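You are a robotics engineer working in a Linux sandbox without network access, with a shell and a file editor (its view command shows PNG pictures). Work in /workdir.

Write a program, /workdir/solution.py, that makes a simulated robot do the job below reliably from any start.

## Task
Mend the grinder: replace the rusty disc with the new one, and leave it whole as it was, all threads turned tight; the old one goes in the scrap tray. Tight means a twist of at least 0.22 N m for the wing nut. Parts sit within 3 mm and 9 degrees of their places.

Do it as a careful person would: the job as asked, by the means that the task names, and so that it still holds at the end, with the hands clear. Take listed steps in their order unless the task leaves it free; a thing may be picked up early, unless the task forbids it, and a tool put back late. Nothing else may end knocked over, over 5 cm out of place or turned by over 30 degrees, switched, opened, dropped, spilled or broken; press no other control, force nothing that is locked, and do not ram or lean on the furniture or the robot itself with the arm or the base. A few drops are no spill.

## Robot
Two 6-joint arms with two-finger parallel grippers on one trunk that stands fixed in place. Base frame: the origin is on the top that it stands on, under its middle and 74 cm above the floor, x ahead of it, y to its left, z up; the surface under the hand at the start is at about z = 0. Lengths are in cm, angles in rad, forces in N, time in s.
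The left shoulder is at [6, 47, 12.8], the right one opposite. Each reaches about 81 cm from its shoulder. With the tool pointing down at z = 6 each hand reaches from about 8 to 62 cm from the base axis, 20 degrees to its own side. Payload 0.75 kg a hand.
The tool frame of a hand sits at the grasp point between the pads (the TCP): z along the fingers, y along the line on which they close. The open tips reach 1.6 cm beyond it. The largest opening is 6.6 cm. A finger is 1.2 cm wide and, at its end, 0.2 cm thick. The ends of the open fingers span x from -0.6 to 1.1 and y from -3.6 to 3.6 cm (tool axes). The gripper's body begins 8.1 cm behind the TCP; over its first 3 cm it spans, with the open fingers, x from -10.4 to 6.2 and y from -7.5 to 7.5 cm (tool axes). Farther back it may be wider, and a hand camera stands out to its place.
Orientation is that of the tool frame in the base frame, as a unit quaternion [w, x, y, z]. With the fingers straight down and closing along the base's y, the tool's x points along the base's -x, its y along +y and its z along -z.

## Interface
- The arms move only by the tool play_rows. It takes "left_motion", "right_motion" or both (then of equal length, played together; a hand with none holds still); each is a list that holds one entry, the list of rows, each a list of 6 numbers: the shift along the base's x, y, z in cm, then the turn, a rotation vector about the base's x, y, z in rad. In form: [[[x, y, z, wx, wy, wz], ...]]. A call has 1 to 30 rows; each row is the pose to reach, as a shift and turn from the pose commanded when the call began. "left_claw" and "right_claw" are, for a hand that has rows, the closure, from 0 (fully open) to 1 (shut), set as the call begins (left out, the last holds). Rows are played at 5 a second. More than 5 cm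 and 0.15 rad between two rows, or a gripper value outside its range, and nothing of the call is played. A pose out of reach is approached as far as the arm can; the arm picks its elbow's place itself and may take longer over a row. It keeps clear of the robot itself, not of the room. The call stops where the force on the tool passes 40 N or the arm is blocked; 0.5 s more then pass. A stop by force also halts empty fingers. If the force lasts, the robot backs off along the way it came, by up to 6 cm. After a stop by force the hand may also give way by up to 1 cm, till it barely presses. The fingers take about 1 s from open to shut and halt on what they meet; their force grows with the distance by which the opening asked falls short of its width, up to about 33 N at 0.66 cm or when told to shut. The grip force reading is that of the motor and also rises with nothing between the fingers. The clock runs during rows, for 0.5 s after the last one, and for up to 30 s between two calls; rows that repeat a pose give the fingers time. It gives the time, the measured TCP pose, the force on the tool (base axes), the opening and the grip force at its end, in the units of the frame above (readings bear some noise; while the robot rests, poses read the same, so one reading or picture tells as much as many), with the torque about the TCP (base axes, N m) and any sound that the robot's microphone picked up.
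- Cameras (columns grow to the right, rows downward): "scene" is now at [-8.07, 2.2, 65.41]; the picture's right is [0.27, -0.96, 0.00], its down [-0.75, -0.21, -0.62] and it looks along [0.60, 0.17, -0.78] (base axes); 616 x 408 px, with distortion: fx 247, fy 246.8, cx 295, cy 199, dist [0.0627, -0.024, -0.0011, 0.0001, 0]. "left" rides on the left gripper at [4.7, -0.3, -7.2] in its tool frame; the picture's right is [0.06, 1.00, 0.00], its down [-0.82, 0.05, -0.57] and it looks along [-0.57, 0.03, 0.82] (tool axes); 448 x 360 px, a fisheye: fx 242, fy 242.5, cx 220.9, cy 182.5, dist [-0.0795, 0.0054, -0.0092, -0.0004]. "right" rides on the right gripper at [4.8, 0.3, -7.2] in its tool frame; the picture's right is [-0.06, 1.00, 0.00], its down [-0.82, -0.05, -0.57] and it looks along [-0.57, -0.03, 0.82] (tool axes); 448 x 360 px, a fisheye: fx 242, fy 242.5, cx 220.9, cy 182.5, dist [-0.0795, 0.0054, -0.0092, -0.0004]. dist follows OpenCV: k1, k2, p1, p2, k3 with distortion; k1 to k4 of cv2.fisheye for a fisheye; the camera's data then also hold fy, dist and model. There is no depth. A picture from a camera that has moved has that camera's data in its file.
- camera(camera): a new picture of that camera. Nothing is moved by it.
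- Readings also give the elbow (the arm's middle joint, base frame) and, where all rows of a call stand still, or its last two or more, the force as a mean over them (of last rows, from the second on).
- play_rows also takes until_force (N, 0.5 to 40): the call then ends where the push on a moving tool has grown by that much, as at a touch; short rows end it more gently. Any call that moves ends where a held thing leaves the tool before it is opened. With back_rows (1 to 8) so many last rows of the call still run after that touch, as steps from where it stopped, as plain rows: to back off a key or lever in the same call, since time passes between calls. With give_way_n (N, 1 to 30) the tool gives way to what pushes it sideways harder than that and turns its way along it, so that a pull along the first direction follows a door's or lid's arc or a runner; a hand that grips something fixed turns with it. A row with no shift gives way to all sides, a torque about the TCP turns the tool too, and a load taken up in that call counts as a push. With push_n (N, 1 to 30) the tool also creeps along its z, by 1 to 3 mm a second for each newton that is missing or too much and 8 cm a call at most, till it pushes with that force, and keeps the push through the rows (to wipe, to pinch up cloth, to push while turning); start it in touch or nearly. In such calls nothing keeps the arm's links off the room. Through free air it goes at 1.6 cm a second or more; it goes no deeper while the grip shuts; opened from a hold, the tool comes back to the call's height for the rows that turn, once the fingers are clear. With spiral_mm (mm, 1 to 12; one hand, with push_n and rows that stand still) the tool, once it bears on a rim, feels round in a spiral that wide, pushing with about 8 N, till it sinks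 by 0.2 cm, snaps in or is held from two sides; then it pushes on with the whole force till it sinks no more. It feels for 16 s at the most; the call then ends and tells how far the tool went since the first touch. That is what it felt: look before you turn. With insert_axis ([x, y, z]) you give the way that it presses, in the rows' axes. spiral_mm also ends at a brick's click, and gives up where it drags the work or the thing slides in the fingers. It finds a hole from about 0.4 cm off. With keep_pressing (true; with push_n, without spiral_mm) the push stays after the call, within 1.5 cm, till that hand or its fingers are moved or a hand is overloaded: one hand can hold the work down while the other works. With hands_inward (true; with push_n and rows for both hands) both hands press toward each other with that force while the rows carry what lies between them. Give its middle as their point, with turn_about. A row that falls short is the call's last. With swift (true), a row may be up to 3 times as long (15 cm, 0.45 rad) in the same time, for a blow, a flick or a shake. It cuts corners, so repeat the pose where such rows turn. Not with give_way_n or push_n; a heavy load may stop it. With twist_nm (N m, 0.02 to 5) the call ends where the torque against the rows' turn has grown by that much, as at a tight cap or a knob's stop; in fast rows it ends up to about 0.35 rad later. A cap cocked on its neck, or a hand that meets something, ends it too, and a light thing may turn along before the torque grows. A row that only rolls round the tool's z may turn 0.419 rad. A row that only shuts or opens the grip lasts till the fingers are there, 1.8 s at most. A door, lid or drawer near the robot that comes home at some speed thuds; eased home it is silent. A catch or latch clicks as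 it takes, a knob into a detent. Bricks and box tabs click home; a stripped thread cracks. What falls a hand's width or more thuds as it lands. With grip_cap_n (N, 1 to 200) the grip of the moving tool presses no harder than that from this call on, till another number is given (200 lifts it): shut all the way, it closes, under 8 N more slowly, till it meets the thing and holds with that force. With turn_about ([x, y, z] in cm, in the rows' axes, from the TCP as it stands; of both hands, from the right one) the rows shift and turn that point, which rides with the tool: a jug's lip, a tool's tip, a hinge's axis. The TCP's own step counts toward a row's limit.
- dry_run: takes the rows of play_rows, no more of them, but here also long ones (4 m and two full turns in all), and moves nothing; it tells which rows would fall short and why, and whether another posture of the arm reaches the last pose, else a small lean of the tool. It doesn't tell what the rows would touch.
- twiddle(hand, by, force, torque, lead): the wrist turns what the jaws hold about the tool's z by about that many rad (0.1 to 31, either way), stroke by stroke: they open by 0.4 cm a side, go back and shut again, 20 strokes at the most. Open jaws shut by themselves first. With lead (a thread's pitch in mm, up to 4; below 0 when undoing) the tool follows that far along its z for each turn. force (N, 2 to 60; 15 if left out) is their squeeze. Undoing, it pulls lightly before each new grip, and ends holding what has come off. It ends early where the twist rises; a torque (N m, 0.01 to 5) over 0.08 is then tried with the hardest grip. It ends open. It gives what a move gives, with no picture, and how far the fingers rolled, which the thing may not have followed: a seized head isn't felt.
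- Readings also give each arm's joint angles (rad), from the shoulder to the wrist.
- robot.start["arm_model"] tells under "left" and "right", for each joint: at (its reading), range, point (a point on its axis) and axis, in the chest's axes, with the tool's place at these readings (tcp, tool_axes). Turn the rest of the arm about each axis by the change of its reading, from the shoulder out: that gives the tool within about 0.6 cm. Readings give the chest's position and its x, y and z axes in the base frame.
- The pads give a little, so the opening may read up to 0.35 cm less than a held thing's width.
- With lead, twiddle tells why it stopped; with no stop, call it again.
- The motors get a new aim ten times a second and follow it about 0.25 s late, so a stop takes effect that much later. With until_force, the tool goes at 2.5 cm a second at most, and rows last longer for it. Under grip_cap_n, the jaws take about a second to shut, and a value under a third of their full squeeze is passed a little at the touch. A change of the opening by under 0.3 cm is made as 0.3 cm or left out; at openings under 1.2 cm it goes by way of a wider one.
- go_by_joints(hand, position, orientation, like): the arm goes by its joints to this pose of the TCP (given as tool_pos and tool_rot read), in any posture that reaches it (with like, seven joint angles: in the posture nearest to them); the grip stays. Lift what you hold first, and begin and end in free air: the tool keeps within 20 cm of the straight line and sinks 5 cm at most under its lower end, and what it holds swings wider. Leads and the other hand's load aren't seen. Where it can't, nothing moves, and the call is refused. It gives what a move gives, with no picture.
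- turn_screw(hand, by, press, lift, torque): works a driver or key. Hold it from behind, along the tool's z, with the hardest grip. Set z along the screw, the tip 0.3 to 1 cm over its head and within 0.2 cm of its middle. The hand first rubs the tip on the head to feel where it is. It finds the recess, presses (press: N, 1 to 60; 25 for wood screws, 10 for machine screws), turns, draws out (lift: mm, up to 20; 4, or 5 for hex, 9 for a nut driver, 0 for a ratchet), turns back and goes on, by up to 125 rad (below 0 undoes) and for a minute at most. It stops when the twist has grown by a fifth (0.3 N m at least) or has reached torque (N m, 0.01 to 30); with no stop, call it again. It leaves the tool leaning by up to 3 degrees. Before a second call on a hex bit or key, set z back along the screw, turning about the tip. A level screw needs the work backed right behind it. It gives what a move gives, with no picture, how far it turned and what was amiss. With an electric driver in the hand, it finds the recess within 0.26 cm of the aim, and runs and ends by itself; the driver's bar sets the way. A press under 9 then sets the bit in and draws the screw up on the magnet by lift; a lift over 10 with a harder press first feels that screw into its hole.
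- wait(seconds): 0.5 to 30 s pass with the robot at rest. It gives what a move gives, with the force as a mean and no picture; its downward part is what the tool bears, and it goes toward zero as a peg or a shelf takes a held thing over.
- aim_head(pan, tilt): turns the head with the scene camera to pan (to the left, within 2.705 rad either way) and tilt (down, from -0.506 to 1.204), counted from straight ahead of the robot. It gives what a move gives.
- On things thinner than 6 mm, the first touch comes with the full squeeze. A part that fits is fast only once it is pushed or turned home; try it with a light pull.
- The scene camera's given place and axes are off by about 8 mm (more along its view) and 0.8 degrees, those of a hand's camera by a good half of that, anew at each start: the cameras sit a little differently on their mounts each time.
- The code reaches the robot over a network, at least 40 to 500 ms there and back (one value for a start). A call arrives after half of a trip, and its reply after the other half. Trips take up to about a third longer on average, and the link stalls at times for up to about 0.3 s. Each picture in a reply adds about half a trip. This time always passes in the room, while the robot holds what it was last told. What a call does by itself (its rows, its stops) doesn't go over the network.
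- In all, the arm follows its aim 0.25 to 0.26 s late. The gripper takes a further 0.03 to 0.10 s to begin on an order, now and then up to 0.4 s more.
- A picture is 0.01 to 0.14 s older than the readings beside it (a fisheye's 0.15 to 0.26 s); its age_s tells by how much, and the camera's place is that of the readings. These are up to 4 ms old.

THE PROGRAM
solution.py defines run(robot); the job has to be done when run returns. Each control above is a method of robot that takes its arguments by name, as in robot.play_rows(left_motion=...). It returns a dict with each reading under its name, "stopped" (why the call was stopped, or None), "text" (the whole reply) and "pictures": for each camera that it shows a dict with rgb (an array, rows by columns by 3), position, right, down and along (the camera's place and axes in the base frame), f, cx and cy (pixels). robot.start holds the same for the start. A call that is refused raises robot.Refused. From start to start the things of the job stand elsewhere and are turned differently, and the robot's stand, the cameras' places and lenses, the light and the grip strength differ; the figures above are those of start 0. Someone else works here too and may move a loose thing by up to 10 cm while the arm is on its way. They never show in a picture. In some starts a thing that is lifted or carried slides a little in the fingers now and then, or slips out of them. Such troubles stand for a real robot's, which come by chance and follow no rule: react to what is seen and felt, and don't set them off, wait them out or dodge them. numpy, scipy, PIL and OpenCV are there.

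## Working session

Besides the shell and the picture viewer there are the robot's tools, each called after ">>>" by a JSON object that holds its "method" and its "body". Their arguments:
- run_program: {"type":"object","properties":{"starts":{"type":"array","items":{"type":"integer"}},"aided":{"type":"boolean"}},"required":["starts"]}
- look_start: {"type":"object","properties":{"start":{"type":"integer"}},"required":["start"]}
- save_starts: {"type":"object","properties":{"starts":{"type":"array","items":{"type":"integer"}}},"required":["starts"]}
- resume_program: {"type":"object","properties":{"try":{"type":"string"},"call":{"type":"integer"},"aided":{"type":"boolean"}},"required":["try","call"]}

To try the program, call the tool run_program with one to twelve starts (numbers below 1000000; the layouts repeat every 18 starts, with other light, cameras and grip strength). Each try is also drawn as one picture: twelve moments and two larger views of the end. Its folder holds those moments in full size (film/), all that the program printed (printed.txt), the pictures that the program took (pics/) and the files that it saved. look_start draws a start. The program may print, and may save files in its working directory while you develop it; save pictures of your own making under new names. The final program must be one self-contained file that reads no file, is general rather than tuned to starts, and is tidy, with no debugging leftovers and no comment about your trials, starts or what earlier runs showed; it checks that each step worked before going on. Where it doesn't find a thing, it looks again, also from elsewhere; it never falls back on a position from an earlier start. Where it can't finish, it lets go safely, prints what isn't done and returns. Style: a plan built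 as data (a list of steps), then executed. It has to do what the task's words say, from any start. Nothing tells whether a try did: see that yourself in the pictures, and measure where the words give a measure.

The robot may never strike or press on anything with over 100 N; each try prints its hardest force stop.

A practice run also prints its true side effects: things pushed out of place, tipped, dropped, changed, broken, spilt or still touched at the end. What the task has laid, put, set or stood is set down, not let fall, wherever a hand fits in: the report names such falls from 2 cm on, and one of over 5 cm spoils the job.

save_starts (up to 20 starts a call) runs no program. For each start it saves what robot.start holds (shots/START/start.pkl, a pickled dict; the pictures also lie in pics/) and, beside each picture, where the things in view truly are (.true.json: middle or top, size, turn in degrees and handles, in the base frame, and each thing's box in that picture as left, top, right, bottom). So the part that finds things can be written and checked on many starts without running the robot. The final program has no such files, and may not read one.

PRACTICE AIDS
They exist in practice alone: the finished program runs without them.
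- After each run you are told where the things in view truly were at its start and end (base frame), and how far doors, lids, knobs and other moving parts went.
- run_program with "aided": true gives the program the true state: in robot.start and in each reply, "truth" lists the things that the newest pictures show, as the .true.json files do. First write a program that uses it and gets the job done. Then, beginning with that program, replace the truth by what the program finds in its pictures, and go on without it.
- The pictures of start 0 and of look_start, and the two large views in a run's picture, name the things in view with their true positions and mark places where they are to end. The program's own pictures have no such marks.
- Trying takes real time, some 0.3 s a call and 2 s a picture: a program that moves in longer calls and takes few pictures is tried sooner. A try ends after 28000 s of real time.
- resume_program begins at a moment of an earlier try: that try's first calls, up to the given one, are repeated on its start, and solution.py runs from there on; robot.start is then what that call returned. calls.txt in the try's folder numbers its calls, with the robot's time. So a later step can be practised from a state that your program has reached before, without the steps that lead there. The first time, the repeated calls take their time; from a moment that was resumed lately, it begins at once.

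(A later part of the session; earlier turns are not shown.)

View /workdir/view/scenes0.png

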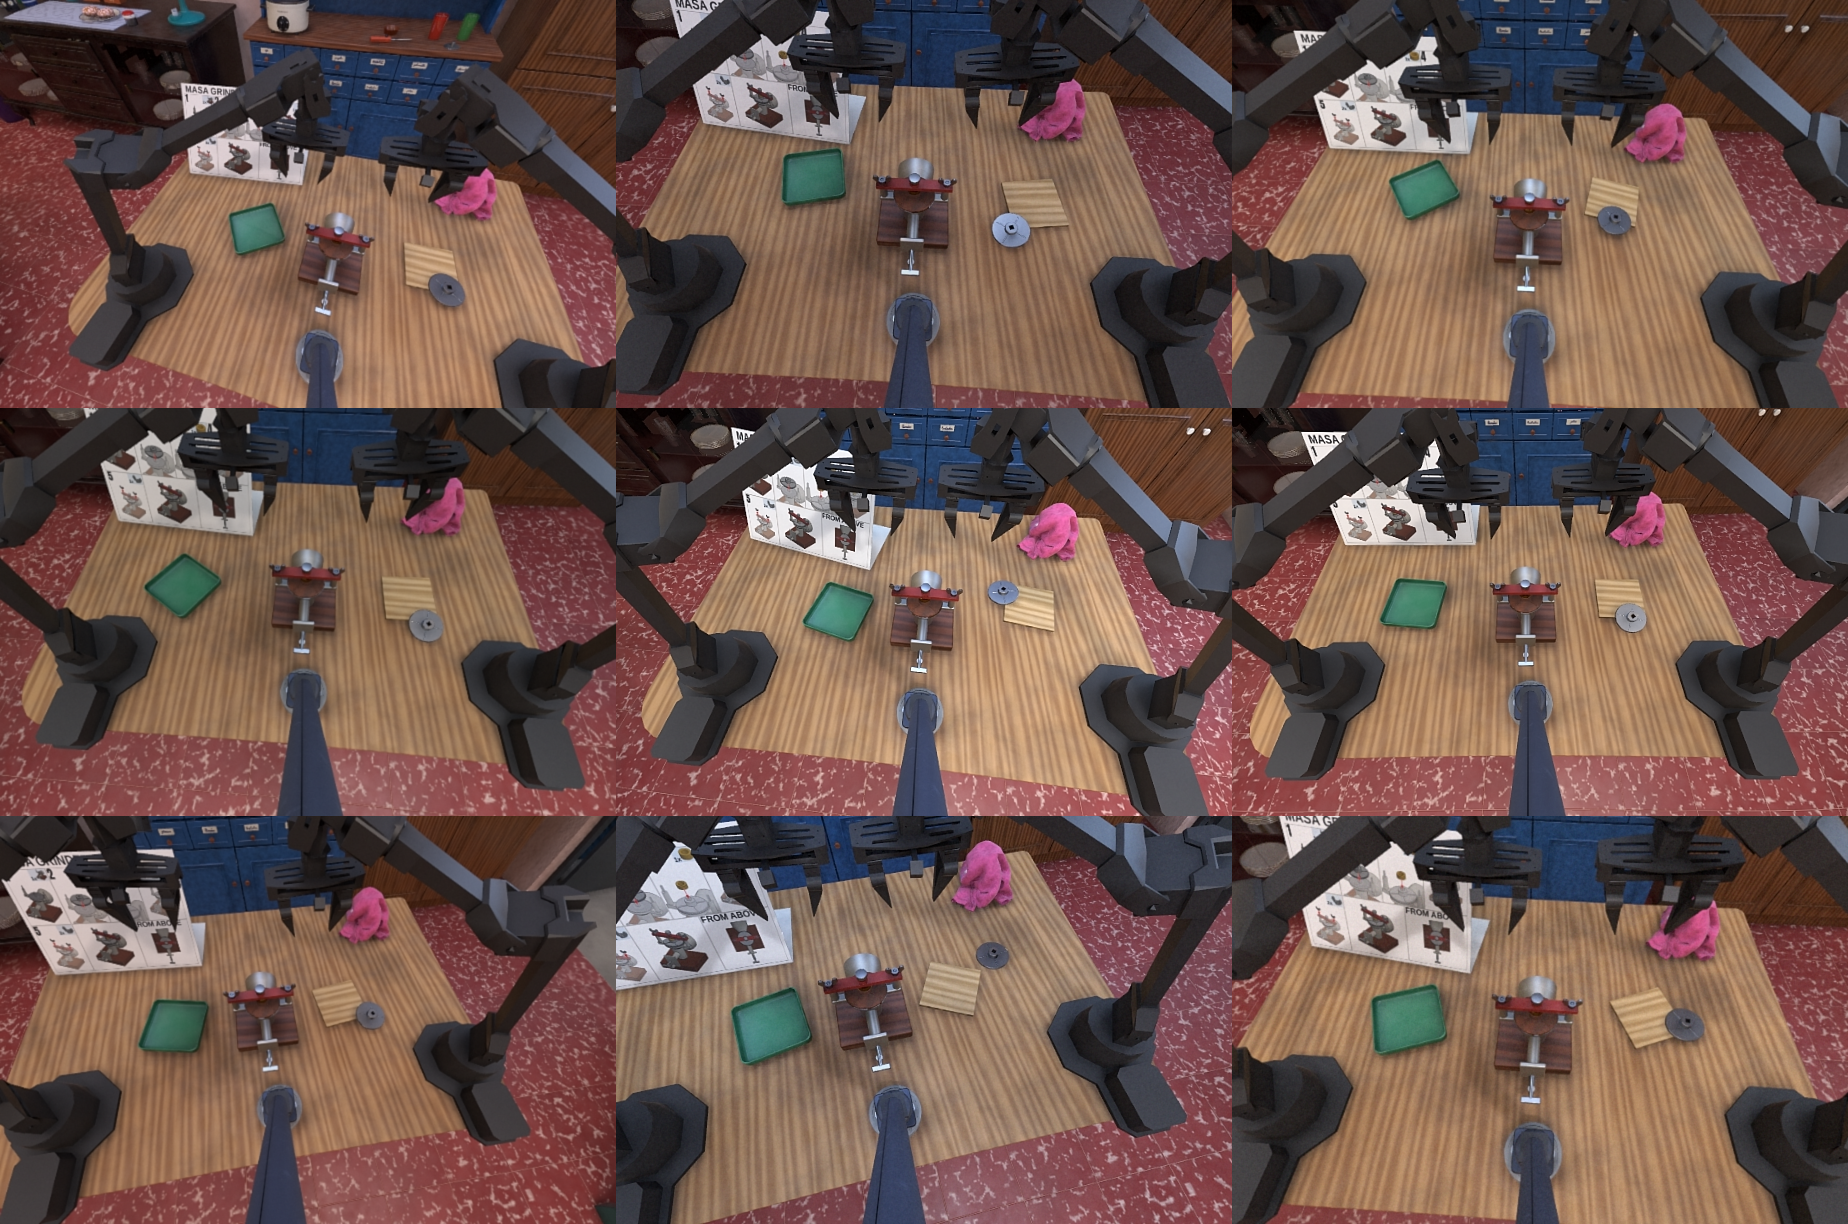

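```bash
cd /workdir; for s in 16 17; do cat shots/$s/pics/000_scene.true.json | python3 -c "
import json,sys
for x in json.load(sys.stdin)['things']:
    x.pop('box',None); print(x)"; done
cat > tools/common.py <<'EOF'
import numpy as np, cv2, json, pickle, time
from scipy.spatial.transform import Rotation as Rot
def quat2R(q): return Rot.from_quat([q[1],q[2],q[3],q[0]]).as_matrix()
def R2quat(R):
    q=Rot.from_matrix(R).as_quat(); return [float(q[3]),float(q[0]),float(q[1]),float(q[2])]
DOWN=np.array([[-1,0,0],[0,1,0],[0,0,-1.]])
def Rz(a): return Rot.from_rotvec([0,0,a]).as_matrix()
def Ry(a): return Rot.from_rotvec([0,a,0]).as_matrix()
def Rx(a): return Rot.from_rotvec([a,0,0]).as_matrix()
class Arm:
    def __init__(s,robot,side):
        s.r=robot; s.side=side
        s.p=np.array(robot.start[side+'_tool_pos']); s.R=quat2R(robot.start[side+'_tool_rot'])
        s.last=robot.start
    def go(s,p=None,R=None,claw=None,step=3.0,rs=0.12,hold=1,**kw):
        p=s.p if p is None else np.array(p,float); R=s.R if R is None else R
        while True:
            d=p-s.p; w=Rot.from_matrix(R@s.R.T).as_rotvec()
            n=max(1,int(np.ceil(max(np.linalg.norm(d)/step,np.linalg.norm(w)/rs))))
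            m=min(n,30-hold)
            rows=[list(map(float,np.r_[d*(i+1)/n,w*(i+1)/n])) for i in range(m)]
            rows+= [rows[-1]]*hold if m==n else []
            a={s.side+'_motion':[rows]}
            if claw is not None: a[s.side+'_claw']=claw
            o=s.r.play_rows(**a,**kw); s.last=o
            s.p=s.p+d*m/n; s.R=Rot.from_rotvec(w*m/n).as_matrix()@s.R
            if m==n or o['stopped']: break
        s.show(o); return o
    def show(s,o):
        h=s.side
        e=Rot.from_matrix(quat2R(o[h+'_tool_rot'])@s.R.T).as_rotvec()
        print(h,'t',o['time_s'],'cmd',np.round(s.p,2),'pos',o[h+'_tool_pos'],'rerr',np.round(np.degrees(e),1),'F',o[h+'_contact_force'],'T',o[h+'_ft_torque'],'open',o[h+'_opening'],'gf',o[h+'_finger_force'],'stop',o['stopped'],'pics',list(o.get('pictures',{})))
EOF
cat tools/common.py > solution.py
cat >> solution.py <<'EOF'
def run(robot):
    L=Arm(robot,'left'); Rr=Arm(robot,'right')
    print([m for m in dir(robot) if not m.startswith('__')])
    o=L.go([28,36,30],Ry(-0.45)@DOWN)
    print(o['text'])
    print(robot.camera(camera='left')['text'])
    L.go([38,44,24],Ry(-0.6)@DOWN); robot.camera(camera='left')
    L.go([38,30,24],Ry(-0.6)@DOWN); robot.camera(camera='left')
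    L.go([38,44,14],Ry(-0.6)@DOWN); robot.camera(camera='left')
    L.go([38,30,14],Ry(-0.6)@DOWN); robot.camera(camera='left')
    L.go([25,30,30],DOWN)
    Rr.go([20,1,27],DOWN); robot.camera(camera='right')
    Rr.go([19,1,23],DOWN); robot.camera(camera='right')
    Rr.go([22.8,-5.2,23],DOWN); robot.camera(camera='right')
    Rr.go([22.8,-10,22],Rz(1.57)@DOWN); robot.camera(camera='right')
    Rr.go([22.8,-12,17],Rz(1.57)@Ry(-0.6)@DOWN); robot.camera(camera='right')
    Rr.go([22.8,-14,25],Rz(1.57)@DOWN)
    Rr.go([20,-28,10],DOWN); robot.camera(camera='right')
    o=robot.aim_head(pan=0.6,tilt=0.6); print(o['text']); robot.camera(camera='scene')
EOF
```

```text
{'name': 'new disc', 'centre': [24.3, -32.2, 1.7], 'size': [8.4, 8.4, 2.0], 'yaw': -19.0, 'tilt': 10, 'foot_top_z': [-0.3, 3.7]}
{'name': 'brass collar', 'centre': [22.8, 1.0, 14.7], 'size': [2.7, 2.7, 1.0], 'yaw': -90.0, 'tilt': 0, 'foot_top_z': [14.2, 15.2]}
{'name': 'red yoke', 'centre': [22.8, 1.0, 16.8], 'size': [14.8, 2.2, 3.0], 'yaw': -90.0, 'tilt': 0, 'foot_top_z': [15.3, 18.3]}
{'name': 'wing nut', 'centre': [22.8, 7.2, 17.3], 'size': [3.6, 1.4, 2.0], 'yaw': -90.0, 'tilt': 0, 'foot_top_z': [16.3, 18.3]}
{'name': 'wing nut', 'centre': [22.8, -5.2, 17.3], 'size': [3.6, 1.4, 2.0], 'yaw': -90.0, 'tilt': 0, 'foot_top_z': [16.3, 18.3]}
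{'name': 'rusty disc', 'centre': [22.8, 1.0, 13.2], 'size': [8.4, 8.4, 2.0], 'yaw': -90.0, 'tilt': 0, 'foot_top_z': [12.2, 14.2]}
{'name': 'mill scrap', 'top': [26.4, 20.0, 0.4], 'size': [14.4, 14.4], 'yaw': -93.0}
{'name': 'masa grinder', 'centre': [20.0, 1.0, 8.6], 'size': [16.0, 25.1, 17.2], 'yaw': -90.0, 'tilt': 0, 'foot_top_z': [0.0, 17.2]}
{'name': 'spares board', 'centre': [31.0, -26.4, 0.5], 'size': [13.0, 13.0, 0.9], 'yaw': -78.0, 'tilt': 0, 'foot_top_z': [0.0, 0.9]}
{'name': 'scrap tray', 'centre': [26.4, 20.0, 1.1], 'size': [15.0, 15.0, 2.2], 'yaw': -93.0, 'tilt': 0, 'foot_top_z': [0.0, 2.2]}
{'name': 'pink t-shirt', 'centre': [58.6, -37.6, 3.3], 'corners': [[54.0, -26.9, 1.2], [49.7, -42.6, 1.2], [66.5, -45.9, 1.0], [67.5, -34.1, 1.5]], 'top_z': 11.2, 'own_corners': [[49.3, -39.8, 0.6], [57.9, -41.7, 0.2], [66.4, -44.7, 0.2], [54.7, -28.3, 0.1]], 'lies_open': 0.22, 'neck': [67.5, -34.1, 1.5]}
{'name': 'masa grinder leaflet', 'centre': [54.6, 38.7, 13.3], 'size': [42.0, 19.3, 26.5], 'yaw': -92.0, 'tilt': 0, 'foot_top_z': [0.0, 26.5]}
{'name': 'new disc', 'centre': [34.2, -18.8, 1.9], 'size': [8.4, 8.4, 2.0], 'yaw': -10.0, 'tilt': 0, 'foot_top_z': [0.9, 2.9]}
{'name': 'brass collar', 'centre': [22.8, 1.0, 14.7], 'size': [2.7, 2.7, 1.0], 'yaw': -90.0, 'tilt': 0, 'foot_top_z': [14.2, 15.2]}
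{'name': 'red yoke', 'centre': [22.8, 1.0, 16.8], 'size': [14.8, 2.2, 3.0], 'yaw': -90.0, 'tilt': 0, 'foot_top_z': [15.3, 18.3]}
{'name': 'wing nut', 'centre': [22.8, 7.2, 17.3], 'size': [3.6, 1.4, 2.0], 'yaw': -90.0, 'tilt': 0, 'foot_top_z': [16.3, 18.3]}
{'name': 'wing nut', 'centre': [22.8, -5.2, 17.3], 'size': [3.6, 1.4, 2.0], 'yaw': -90.0, 'tilt': 0, 'foot_top_z': [16.3, 18.3]}
{'name': 'rusty disc', 'centre': [22.8, 1.0, 13.2], 'size': [8.4, 8.4, 2.0], 'yaw': -90.0, 'tilt': 0, 'foot_top_z': [12.2, 14.2]}
{'name': 'mill scrap', 'top': [29.4, 31.6, 0.4], 'size': [14.4, 14.4], 'yaw': -108.0}
{'name': 'masa grinder', 'centre': [20.0, 1.0, 8.6], 'size': [16.0, 25.1, 17.2], 'yaw': -90.0, 'tilt': 0, 'foot_top_z': [0.0, 17.2]}
{'name': 'scrap tray', 'centre': [29.4, 31.6, 1.1], 'size': [15.0, 15.0, 2.2], 'yaw': -108.0, 'tilt': 0, 'foot_top_z': [0.0, 2.2]}
{'name': 'spares board', 'centre': [30.5, -20.4, 0.5], 'size': [13.0, 13.0, 0.9], 'yaw': -59.0, 'tilt': 0, 'foot_top_z': [0.0, 0.9]}
{'name': 'masa grinder leaflet', 'centre': [55.2, 40.7, 13.3], 'size': [42.0, 19.3, 26.5], 'yaw': -92.0, 'tilt': 0, 'foot_top_z': [0.0, 26.5]}
```

>>> {"method": "run_program", "body": {"starts": [0], "aided": true}}

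```text
start 0: the program ran to its end; ended at 36 s after 26 calls; force stops 0; side effects: none; picture: runs/003_start0/film.png
truly, at the start (base frame, cm): new disc middle [23.4, -28.4, 1.9], turned 97.0 degrees; brass collar middle [22.8, 1.0, 14.7], turned -90.0 degrees; red yoke middle [22.8, 1.0, 16.8], turned -90.0 degrees; wing nut middle [22.8, 7.2, 17.3], turned -90.0 degrees; wing nut middle [22.8, -5.2, 17.3], turned -90.0 degrees; rusty disc middle [22.8, 1.0, 13.2], turned -90.0 degrees; mill scrap top [28.2, 25.4, 0.4], turned -57.0 degrees; masa grinder middle [20.0, 1.0, 8.6], turned -90.0 degrees; spares board middle [28.9, -25.1, 0.5], turned -88.0 degrees; scrap tray middle [28.2, 25.4, 1.1], turned -57.0 degrees
truly, at the end (base frame, cm): new disc middle [23.4, -28.4, 1.9], turned 97.0 degrees; brass collar middle [22.8, 1.0, 14.7], turned -90.0 degrees; red yoke middle [22.8, 1.0, 16.8], turned -90.0 degrees; wing nut middle [22.8, 7.2, 17.3], turned -90.0 degrees; wing nut middle [22.8, -5.2, 17.3], turned -90.0 degrees; rusty disc middle [22.8, 1.0, 13.2], turned -90.0 degrees; mill scrap top [28.2, 25.4, 0.4], turned -57.0 degrees; spares board middle [28.9, -25.1, 0.5], turned -88.0 degrees; masa grinder middle [20.0, 1.0, 8.6], turned -90.0 degrees; scrap tray middle [28.2, 25.4, 1.1], turned -57.0 degrees; masa grinder leaflet middle [56.8, 38.2, 13.3], turned -83.0 degrees; pink t-shirt middle [58.6, -37.6, 3.3], its own corners (two of the hem, then the upper outer ends) [[49.3, -39.8, 0.6], [57.9, -41.7, 0.2], [66.4, -44.7, 0.2], [54.7, -28.3, 0.1]], the middle of its top edge [67.5, -34.1, 1.5], 22% lying open
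 open 6.59 gf 0.1 stop None pics []
left t 7.5 cmd [38. 30. 24.] pos [37.68, 30.36, 23.89] rerr [-0.3  0.4 -0.3] F [-2.0, 2.6, -1.5] T [-0.13, -0.06, -0.06] open 6.59 gf 0.0 stop None pics []
left t 10.1 cmd [38. 44. 14.] pos [37.77, 44.15, 14.37] rerr [-0.6  0.4 -0.3] F [1.7, 0.2, 1.1] T [0.07, 0.09, -0.02] open 6.59 gf 0.1 stop None pics []
left t 12.5 cmd [38. 30. 14.] pos [37.64, 30.5, 13.98] rerr [-0.3  0.4 -0.2] F [-2.4, 2.2, -1.5] T [-0.1, -0.01, -0.07] open 6.59 gf 0.2 stop None pics []
left t 15.3 cmd [25. 30. 30.] pos [24.81, 30.3, 30.19] rerr [-0.2  0.1  0. ] F [-2.5, 2.2, -3.6] T [-0.02, -0.11, 0.03] open 6.59 gf 0.0 stop None pics []
right t 17.2 cmd [20.  1. 27.] pos [19.82, 0.97, 27.04] rerr [-0.2  0.   0.3] F [-0.5, -2.8, -0.8] T [0.11, 0.05, 0.04] open 6.59 gf 0.1 stop None pics []
right t 19.0 cmd [19.  1. 23.] pos [19.04, 1.25, 21.91] rerr [-1.1  0.1  0.1] F [2.9, 10.2, 3.6] T [-0.09, 0.05, 0.03] open 6.59 gf 0.1 stop None pics []
right t 21.0 cmd [22.8 -5.2 23. ] pos [22.8, -5.0, 22.26] rerr [-0.9  0.1 -0.2] F [4.1, 6.4, 2.4] T [-0.09, 0.04, 0.0] open 6.59 gf 0.1 stop None pics []
right t 25.2 cmd [ 22.8 -10.   22. ] pos [22.73, -9.92, 21.58] rerr [-1.3  1.6 -0.1] F [3.0, 6.7, 2.1] T [-0.08, 0.03, -0.03] open 6.59 gf 0.0 stop None pics []
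right t 27.6 cmd [ 22.8 -12.   17. ] pos [22.68, -12.18, 16.82] rerr [-0.9  1.5  0.9] F [2.0, 3.4, -0.1] T [-0.06, 0.02, 0.04] open 6.59 gf 0.1 stop None pics []
right t 30.0 cmd [ 22.8 -14.   25. ] pos [22.61, -14.32, 25.15] rerr [-0.3  1.6 -0.3] F [-2.8, -3.1, -3.0] T [0.08, 0.01, 0.02] open 6.59 gf 0.0 stop None pics []
right t 33.8 cmd [ 20. -28.  10.] pos [19.78, -28.17, 10.37] rerr [0.1 0.3 0.2] F [2.4, 3.8, 1.6] T [-0.06, 0.09, -0.03] open 6.59 gf 0.0 stop None pics []
time_s: 35.7
left_tool_pos: [24.88, 30.21, 30.37]
left_tool_rot: [-0.001, 0.0, 1.0, -0.004]
left_contact_force: [-0.5, 0.5, -0.7]
left_ft_torque: [0.0, -0.02, 0.03]
left_opening: 6.59
left_finger_force: 0.2
left_joint angles: [0.723, -0.325, 0.0, 1.653, 0.007, 1.81, 0.723]
left_elbow: [3.01, 49.61, 43.1]
right_tool_pos: [19.77, -28.2, 10.36]
right_tool_rot: [-0.003, -0.002, 1.0, 0.001]
right_contact_force: [2.0, 3.6, 0.5]
right_ft_torque: [-0.05, 0.12, -0.04]
right_opening: 6.59
right_finger_force: 0.1
right_joint angles: [0.934, -0.319, 0.0, 2.332, 0.007, 1.131, 0.925]
right_elbow: [3.82, -50.0, 43.2]
chest position: [0.02, -0.01, 12.81]
chest axes: [[1.0, 0.0, 0.0], [0.0, 1.0, 0.0], [0.0, 0.0, 1.0]]
head pan, tilt: [0.599, 0.6]
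```

```bash
cd /workdir; ls runs/003_start0 runs/003_start0/pics runs/003_start0/film; head -30 runs/003_start0/printed.txt | cut -c1-600; cat runs/003_start0/calls.txt | cut -c1-200 | head -8
cat > tools/mont.py <<'EOF'
import sys,cv2,numpy as np
def mont(files,out,cols=3,scale=1.0,crop=None):
    ims=[]
    for f in files:
        im=cv2.imread(f) if isinstance(f,str) else f
        if crop: im=im[crop[1]:crop[3],crop[0]:crop[2]]
        im=cv2.resize(im,None,fx=scale,fy=scale,interpolation=cv2.INTER_CUBIC)
        if isinstance(f,str): cv2.putText(im,f.split('/')[-1][:-4],(3,14),0,0.5,(0,255,255),1)
        ims.append(im)
    h=max(i.shape[0] for i in ims); w=max(i.shape[1] for i in ims)
    ims=[cv2.copyMakeBorder(i,0,h-i.shape[0],0,w-i.shape[1],0) for i in ims]
    cols=min(cols,len(ims))
    while len(ims)%cols: ims.append(np.zeros_like(ims[0]))
    cv2.imwrite(out,np.vstack([np.hstack(ims[i:i+cols]) for i in range(0,len(ims),cols)]))
if __name__=='__main__':
    out,cols,scale=sys.argv[1:4]; fs=sys.argv[4:]; crop=None
    if ',' in fs[0]: crop=list(map(int,fs[0].split(','))); fs=fs[1:]
    mont(fs,out,int(cols),float(scale),crop)
EOF
```

```text
runs/003_start0:
calls.txt
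film
film.png
pics
printed.txt
solution.py

runs/003_start0/film:
00_0s.png
01_5s.png
02_5s.png
03_10s.png
04_17s.png
05_17s.png
06_25s.png
07_25s.png
08_34s.png
09_36s.png
10_36s.png
11_36s.png

runs/003_start0/pics:
000_left.json
000_left.png
000_right.json
000_right.png
000_scene.json
000_scene.png
002_left.json
002_left.png
005_left.json
005_left.png
007_left.json
007_left.png
009_left.json
009_left.png
012_left.json
012_left.png
016_right.json
016_right.png
018_right.json
018_right.png
020_right.json
020_right.png
023_right.json
023_right.png
025_right.json
025_right.png
029_right.json
029_right.png
031_scene.json
031_scene.png
['Refused', '_answer', '_n', 'start']
left t 2.7 cmd [28. 36. 30.] pos [27.96, 35.94, 30.42] rerr [-0.2  0.4 -0.5] F [2.3, -2.8, 3.4] T [0.06, 0.06, 0.03] open 6.59 gf 0.0 stop None pics []
time_s: 2.7
left_tool_pos: [27.96, 35.94, 30.42]
left_tool_rot: [0.22, 0.004, 0.976, -0.003]
left_contact_force: [2.3, -2.8, 3.4]
left_ft_torque: [0.06, 0.06, 0.03]
left_opening: 6.59
left_finger_force: 0.0
left_joint angles: [0.682, -0.592, 0.0, 1.911, -0.269, 1.468, 0.653]
left_elbow: [-3.19, 54.41, 41.0]
right_tool_pos: [26.84, -10.63, 30.56]
right_tool_rot: [-0.003, -0.002, 1.0, -0.006]
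right_contact_force: [1.9, 3.9, 3.3]
right_ft_torque: [-0.06, 0.05, -0.03]
right_opening: 6.59
right_finger_force: 0.1
right_joint angles: [1.051, 0.283, 0.0, 0.927, 0.002, 1.944, 1.045]
right_elbow: [12.99, -34.81, 39.91]
left joints allow a turn about the tool's z of: [3.665, -2.269]
chest position: [0.02, -0.01, 12.81]
chest axes: [[1.0, 0.0, 0.0], [0.0, 1.0, 0.0], [0.0, 0.0, 1.0]]
head pan, tilt: [0.271, 0.897]
taken
left t 5.1 cmd [38. 44. 24.] pos [37.74, 44.18, 24.56] rerr [-0.7  0.1 -0.3] F [0.2, -0.7, 3.0] T [0.07, 0.1, 0.0] open 6.59 gf 0.1 stop None pics []
left t 7.5 cmd [38. 30. 24.] pos [37.68, 30.36, 23.89] rerr [-0.3  0.4 -0.3] F [-2.0, 2.6, -1.5] T [-0.13, -0.06, -0.06] open 6.59 gf 0.0 stop None pics []
left t 10.1 cmd [38. 44. 14.] pos [37.77, 44.15, 14.37] rerr [-0.6  0.4 -0.3] F [1.7, 0.2, 1.1] T [0.07, 0.09, -0.02] open 6.59 gf 0.1 stop None pics []
left t 12.5 cmd [38. 30. 14.] pos [37.64, 30.5, 13.98] rerr [-0.3  0.4 -0.2] F [-2.4, 2.2, -1.5] T [-0.1, -0.01, -0.07] open 6.59 gf 0.2 stop None pics []
left t 15.3 cmd [25. 30. 30.] pos [24.81, 30.3, 30.19] rerr [-0.2  0.1  0. ] F [-2.5, 2.2, -3.6] T [-0.02, -0.11, 0.03] open 6.59 gf 0.0 stop None pics []
right t 17.2 cmd [20.  1. 27.] pos [19.82, 0.97, 27.04] rerr [-0.2  0.   0.3] F [-0.5, -2.8, -0.8] T [0.11, 0.05, 0.04] open 6.59 gf 0.1 stop None pics []
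1 2.7 s play_rows
2 2.9 s camera
3 5.1 s play_rows
4 5.3 s camera
5 7.5 s play_rows
6 7.7 s camera
7 10.1 s play_rows
8 10.3 s camera
```

```bash
cd /workdir; P=runs/003_start0/pics; python3 -c "
import cv2,sys
sys.path.insert(0,'tools')
from mont import mont
mont([cv2.imread('$P/'+n+'_left.png')[::-1,::-1].copy() for n in ['005','007','009','012']],'view/a.png',2,2.0)
"; python3 tools/mont.py view/b.png 2 2 $P/016_right.png $P/018_right.png $P/020_right.png $P/023_right.png $P/025_right.png $P/029_right.png
```

```text
(no output)
```

View /workdir/view/a.png

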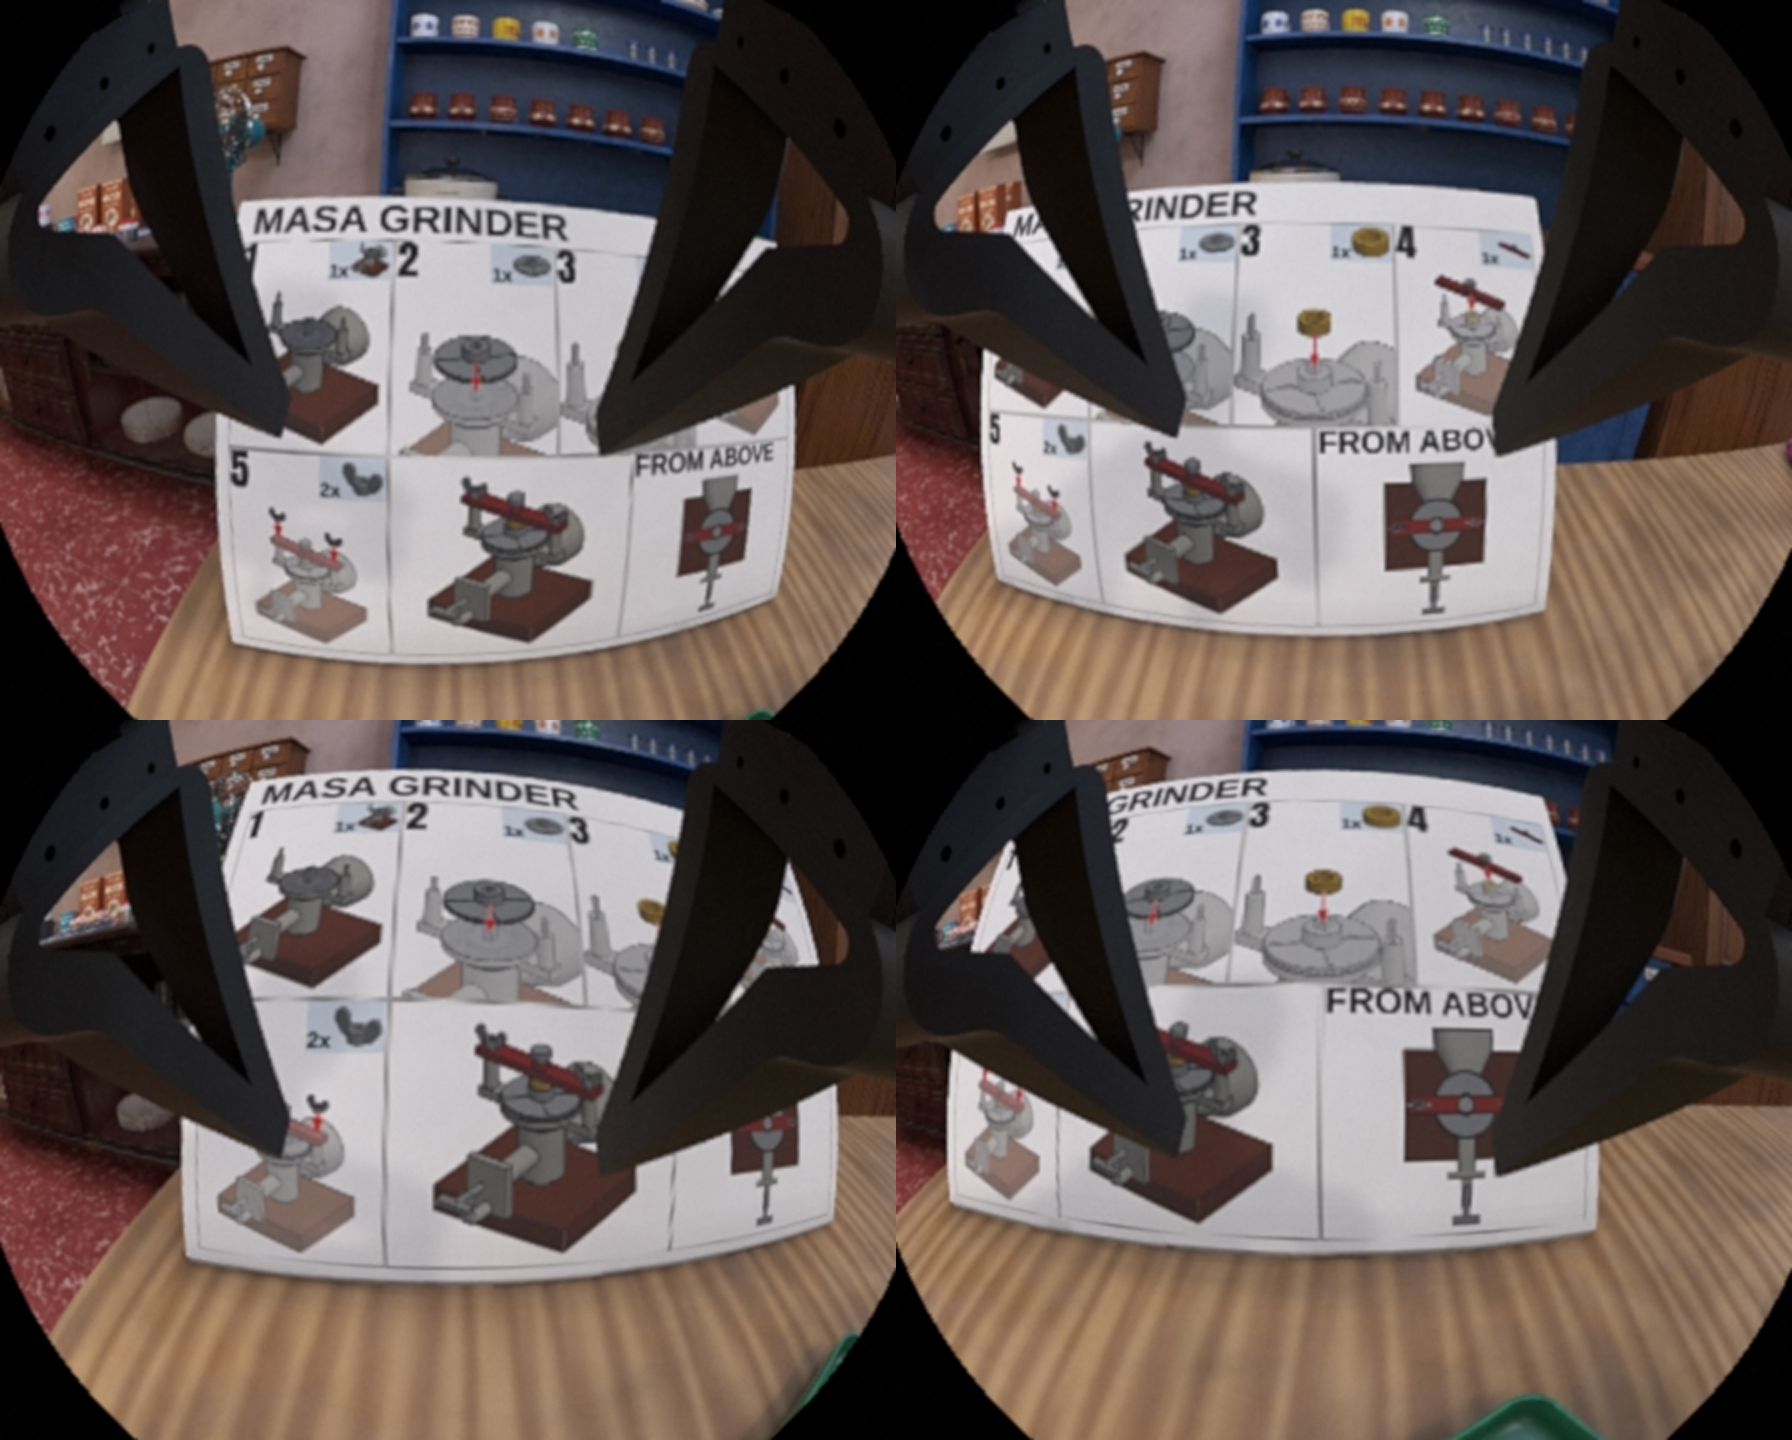

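View /workdir/view/b.png

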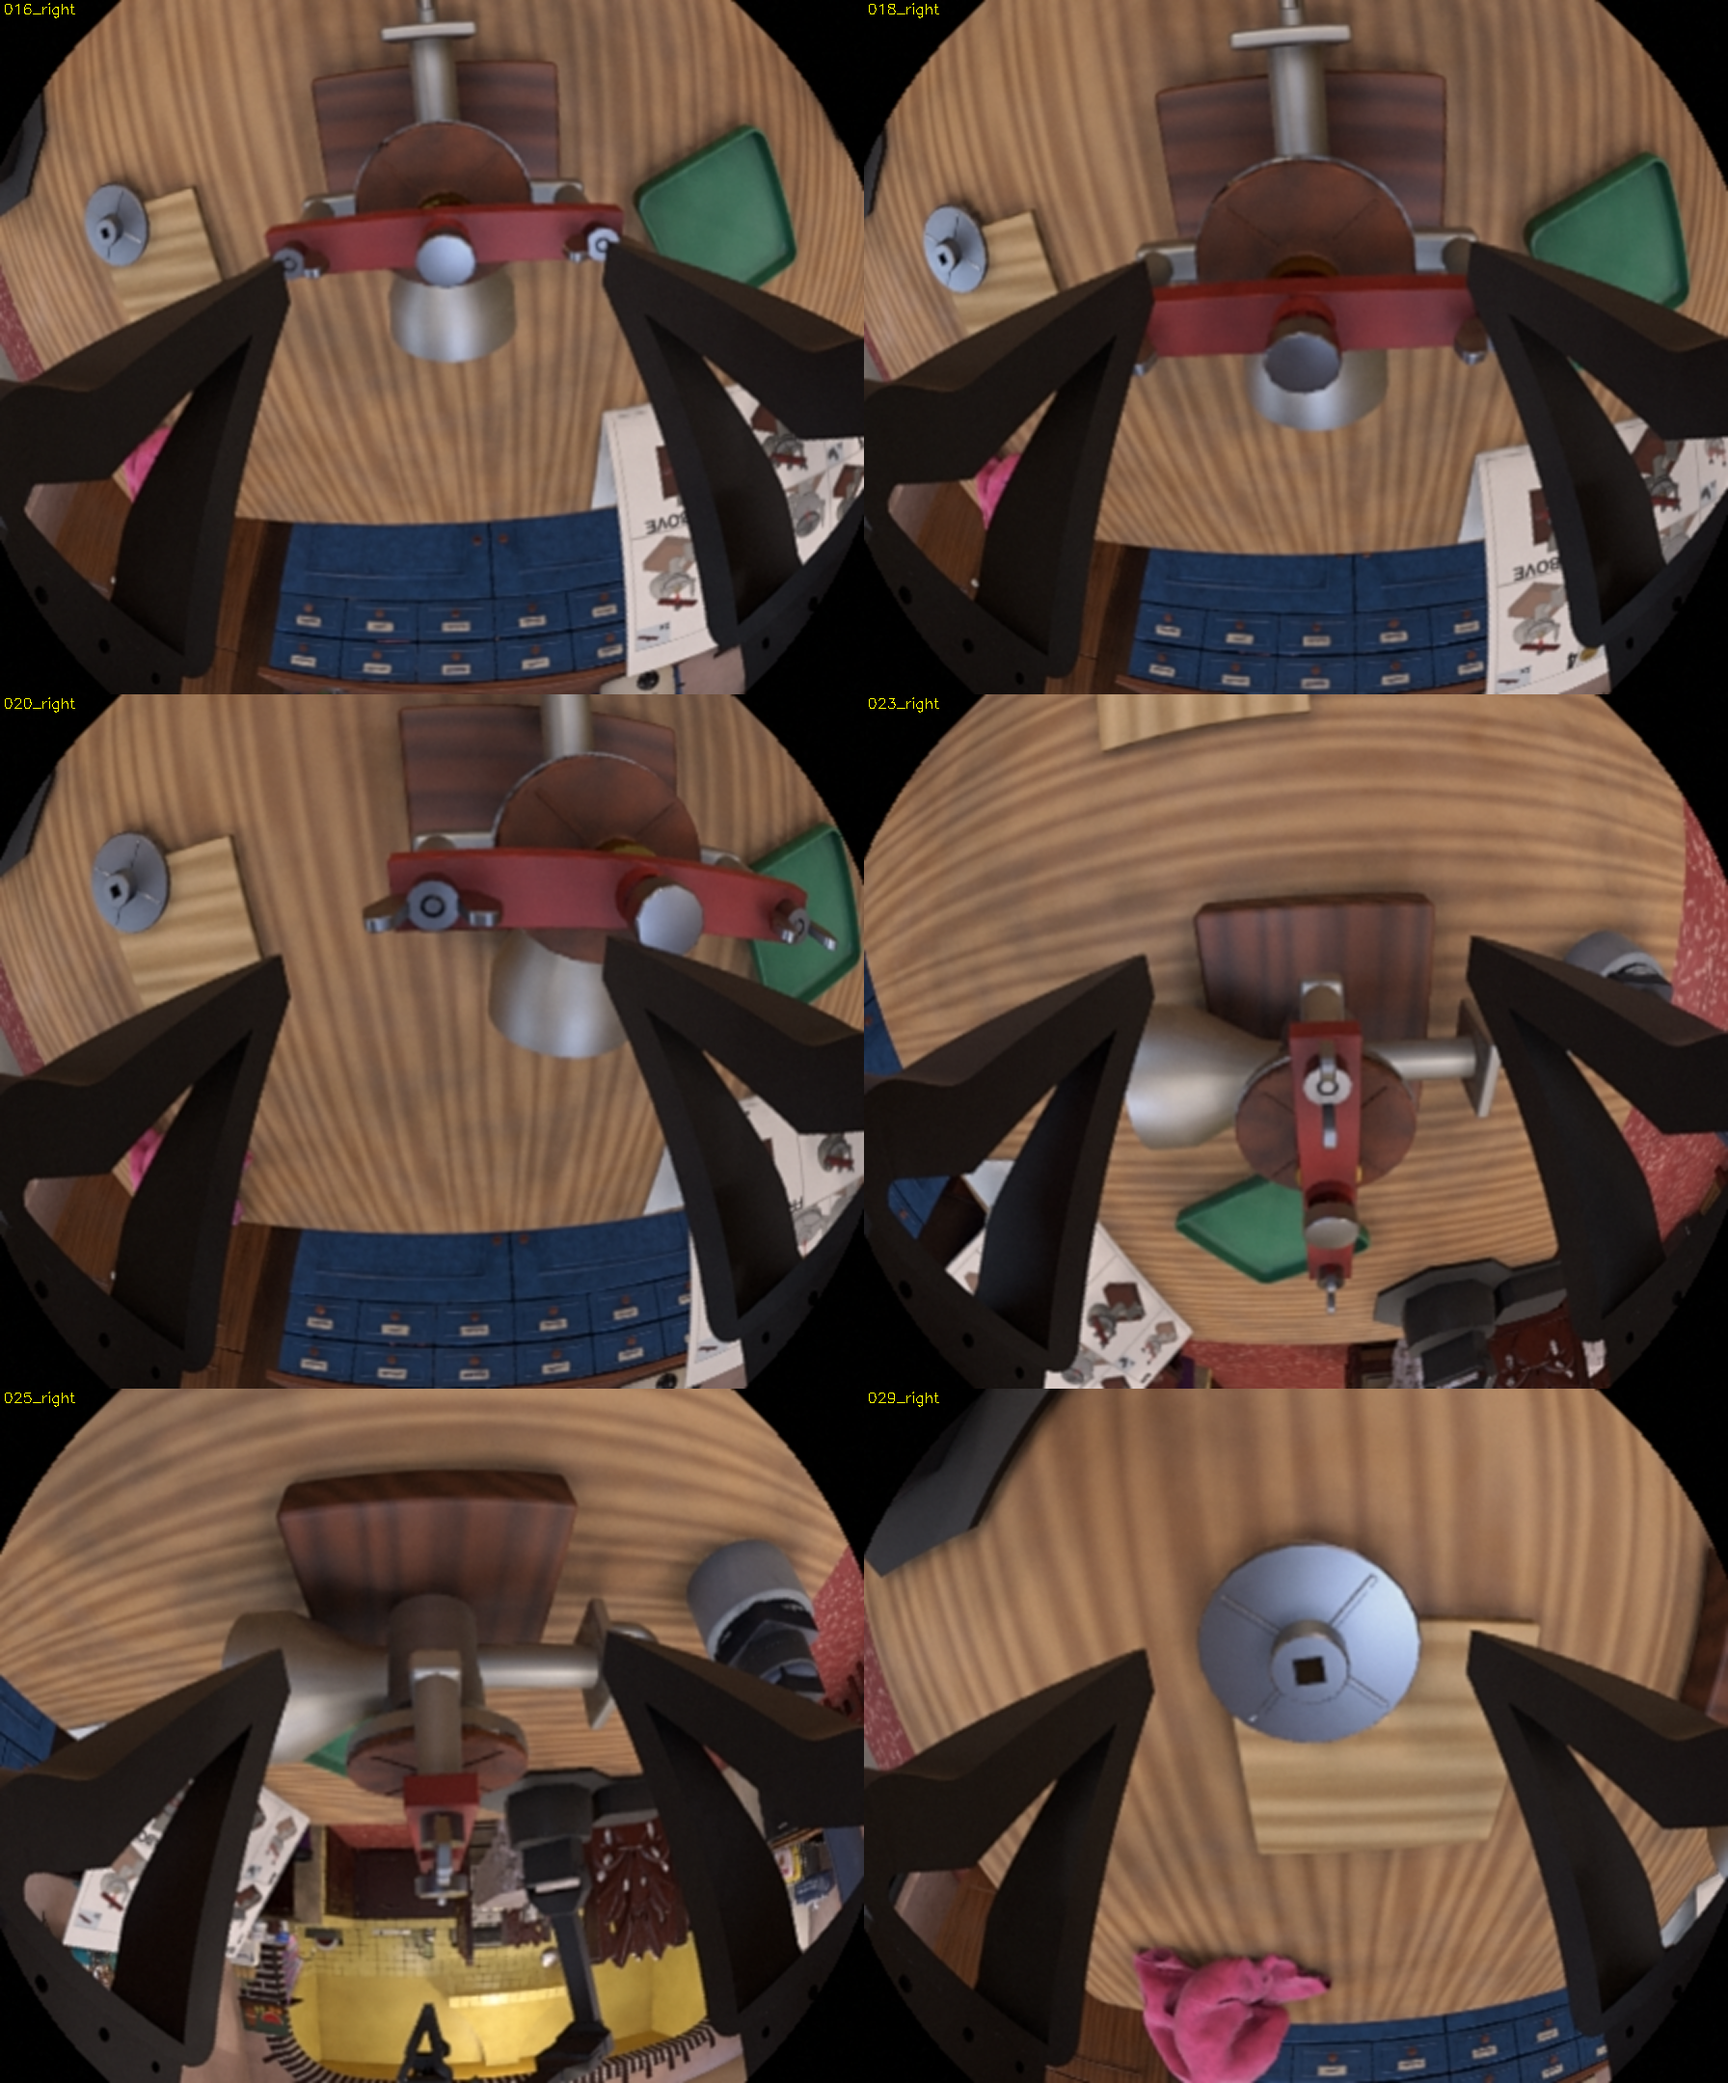

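```bash
cd /workdir; cat > tools/geo.py <<'EOF'
import numpy as np, cv2, json
from scipy.spatial.transform import Rotation as Rot
def loadpic(path):
    d=json.load(open(path[:-4]+'.json')); d['rgb']=cv2.imread(path)[...,::-1].copy(); return d
class Cam:
    def __init__(s,d):
        s.d=d; s.p=np.array(d['position'],float)
        R=np.array([d['right'],d['down'],d['along']],float).T
        u,_,v=np.linalg.svd(R); s.R=u@v
        s.f=np.array([d['f'],d['fy']]); s.c=np.array([d['cx'],d['cy']]); s.k=np.array(d['dist'],float); s.fish=d['model']=='fisheye'
    def projc(s,X):
        r=np.hypot(X[...,0],X[...,1])+1e-12; k=s.k
        if s.fish:
            t=np.arctan2(r,X[...,2]); t2=t*t
            td=t*(1+t2*(k[0]+t2*(k[1]+t2*(k[2]+t2*k[3]))))
            return X[...,:2]*(td/r)[...,None]*s.f+s.c
        x=X[...,0]/X[...,2]; y=X[...,1]/X[...,2]; r2=x*x+y*y
        g=1+r2*(k[0]+r2*(k[1]+r2*k[4]))
        return np.stack([x*g+2*k[2]*x*y+k[3]*(r2+2*x*x),y*g+k[2]*(r2+2*y*y)+2*k[3]*x*y],-1)*s.f+s.c
    def proj(s,P): return s.projc((np.asarray(P,float)-s.p)@s.R)
    def rayc(s,uv):
        m=(np.asarray(uv,float)-s.c)/s.f; k=s.k
        if s.fish:
            td=np.linalg.norm(m,axis=-1)+1e-12; t=td.copy()
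            for _ in range(12):
                t2=t*t; t=np.minimum(td/(1+t2*(k[0]+t2*(k[1]+t2*(k[2]+t2*k[3])))),1.3)
            return np.concatenate([m*(np.sin(t)/td)[...,None],np.cos(t)[...,None]],-1)
        x=m.copy()
        for _ in range(15):
            v=np.concatenate([x,np.ones_like(x[...,:1])],-1)
            x=x+0.8*(m-(s.projc(v)-s.c)/s.f)
        v=np.concatenate([x,np.ones_like(x[...,:1])],-1)
        return v/np.linalg.norm(v,axis=-1,keepdims=True)
    def ray(s,uv): return s.rayc(uv)@s.R.T
    def hit(s,uv,z):
        r=s.ray(uv); return s.p+r*((z-s.p[2])/r[...,2])[...,None]
def circ(c,r,n=40):
    a=np.linspace(0,2*np.pi,n); return np.array(c)+np.stack([r*np.cos(a),r*np.sin(a),0*a],1)
def poly(P,n=12):
    P=np.array(P,float); return np.vstack([np.linspace(P[i],P[(i+1)%len(P)],n) for i in range(len(P))])
def rect(c,a,b): return poly([np.array(c)+[sx*a/2,sy*b/2,0] for sx,sy in [(1,1),(1,-1),(-1,-1),(-1,1)]])
def draw(cam,img,curves,S=3,col=(0,255,0)):
    im=cv2.resize(img[...,::-1],None,fx=S,fy=S,interpolation=cv2.INTER_CUBIC)
    for c in curves:
        uv=(cam.proj(c)+0.5)*S-0.5
        cv2.polylines(im,[np.round(uv*16).astype(np.int32)],False,col,1,cv2.LINE_AA,4)
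    return im
EOF
python3 - <<'EOF'
import sys; sys.path.insert(0,'tools')
from geo import *; from mont import mont
cur=[rect([22.8,1,16.3],2.2,14.8),circ([22.8,1,12.8],4.2),circ([22.8,1,18.3],1.0),circ([22.8,7.2,17.2],.7),circ([22.8,-5.2,17.2],.7),circ([23.4,-28.4,1.5],4.2)]
ims=[]
for n in ['016','018','020','023']:
    d=loadpic(f'runs/003_start0/pics/{n}_right.png'); c=Cam(d); ims.append(draw(c,d['rgb'],cur,2))
mont(ims,'view/a.png',2,1)
EOF
cat runs/003_start0/pics/016_right.json
```

```text
{"position": [15.05, 1.25, 34.27], "right": [0.0542, 0.9985, -0.0029], "down": [0.817, -0.0426, 0.5751], "along": [0.574, -0.0335, -0.8182], "f": 242.0, "cx": 220.9, "cy": 182.5, "fy": 242.5, "dist": [-0.0795, 0.0054, -0.0092, -0.0004], "model": "fisheye", "age_s": 0.213}
```

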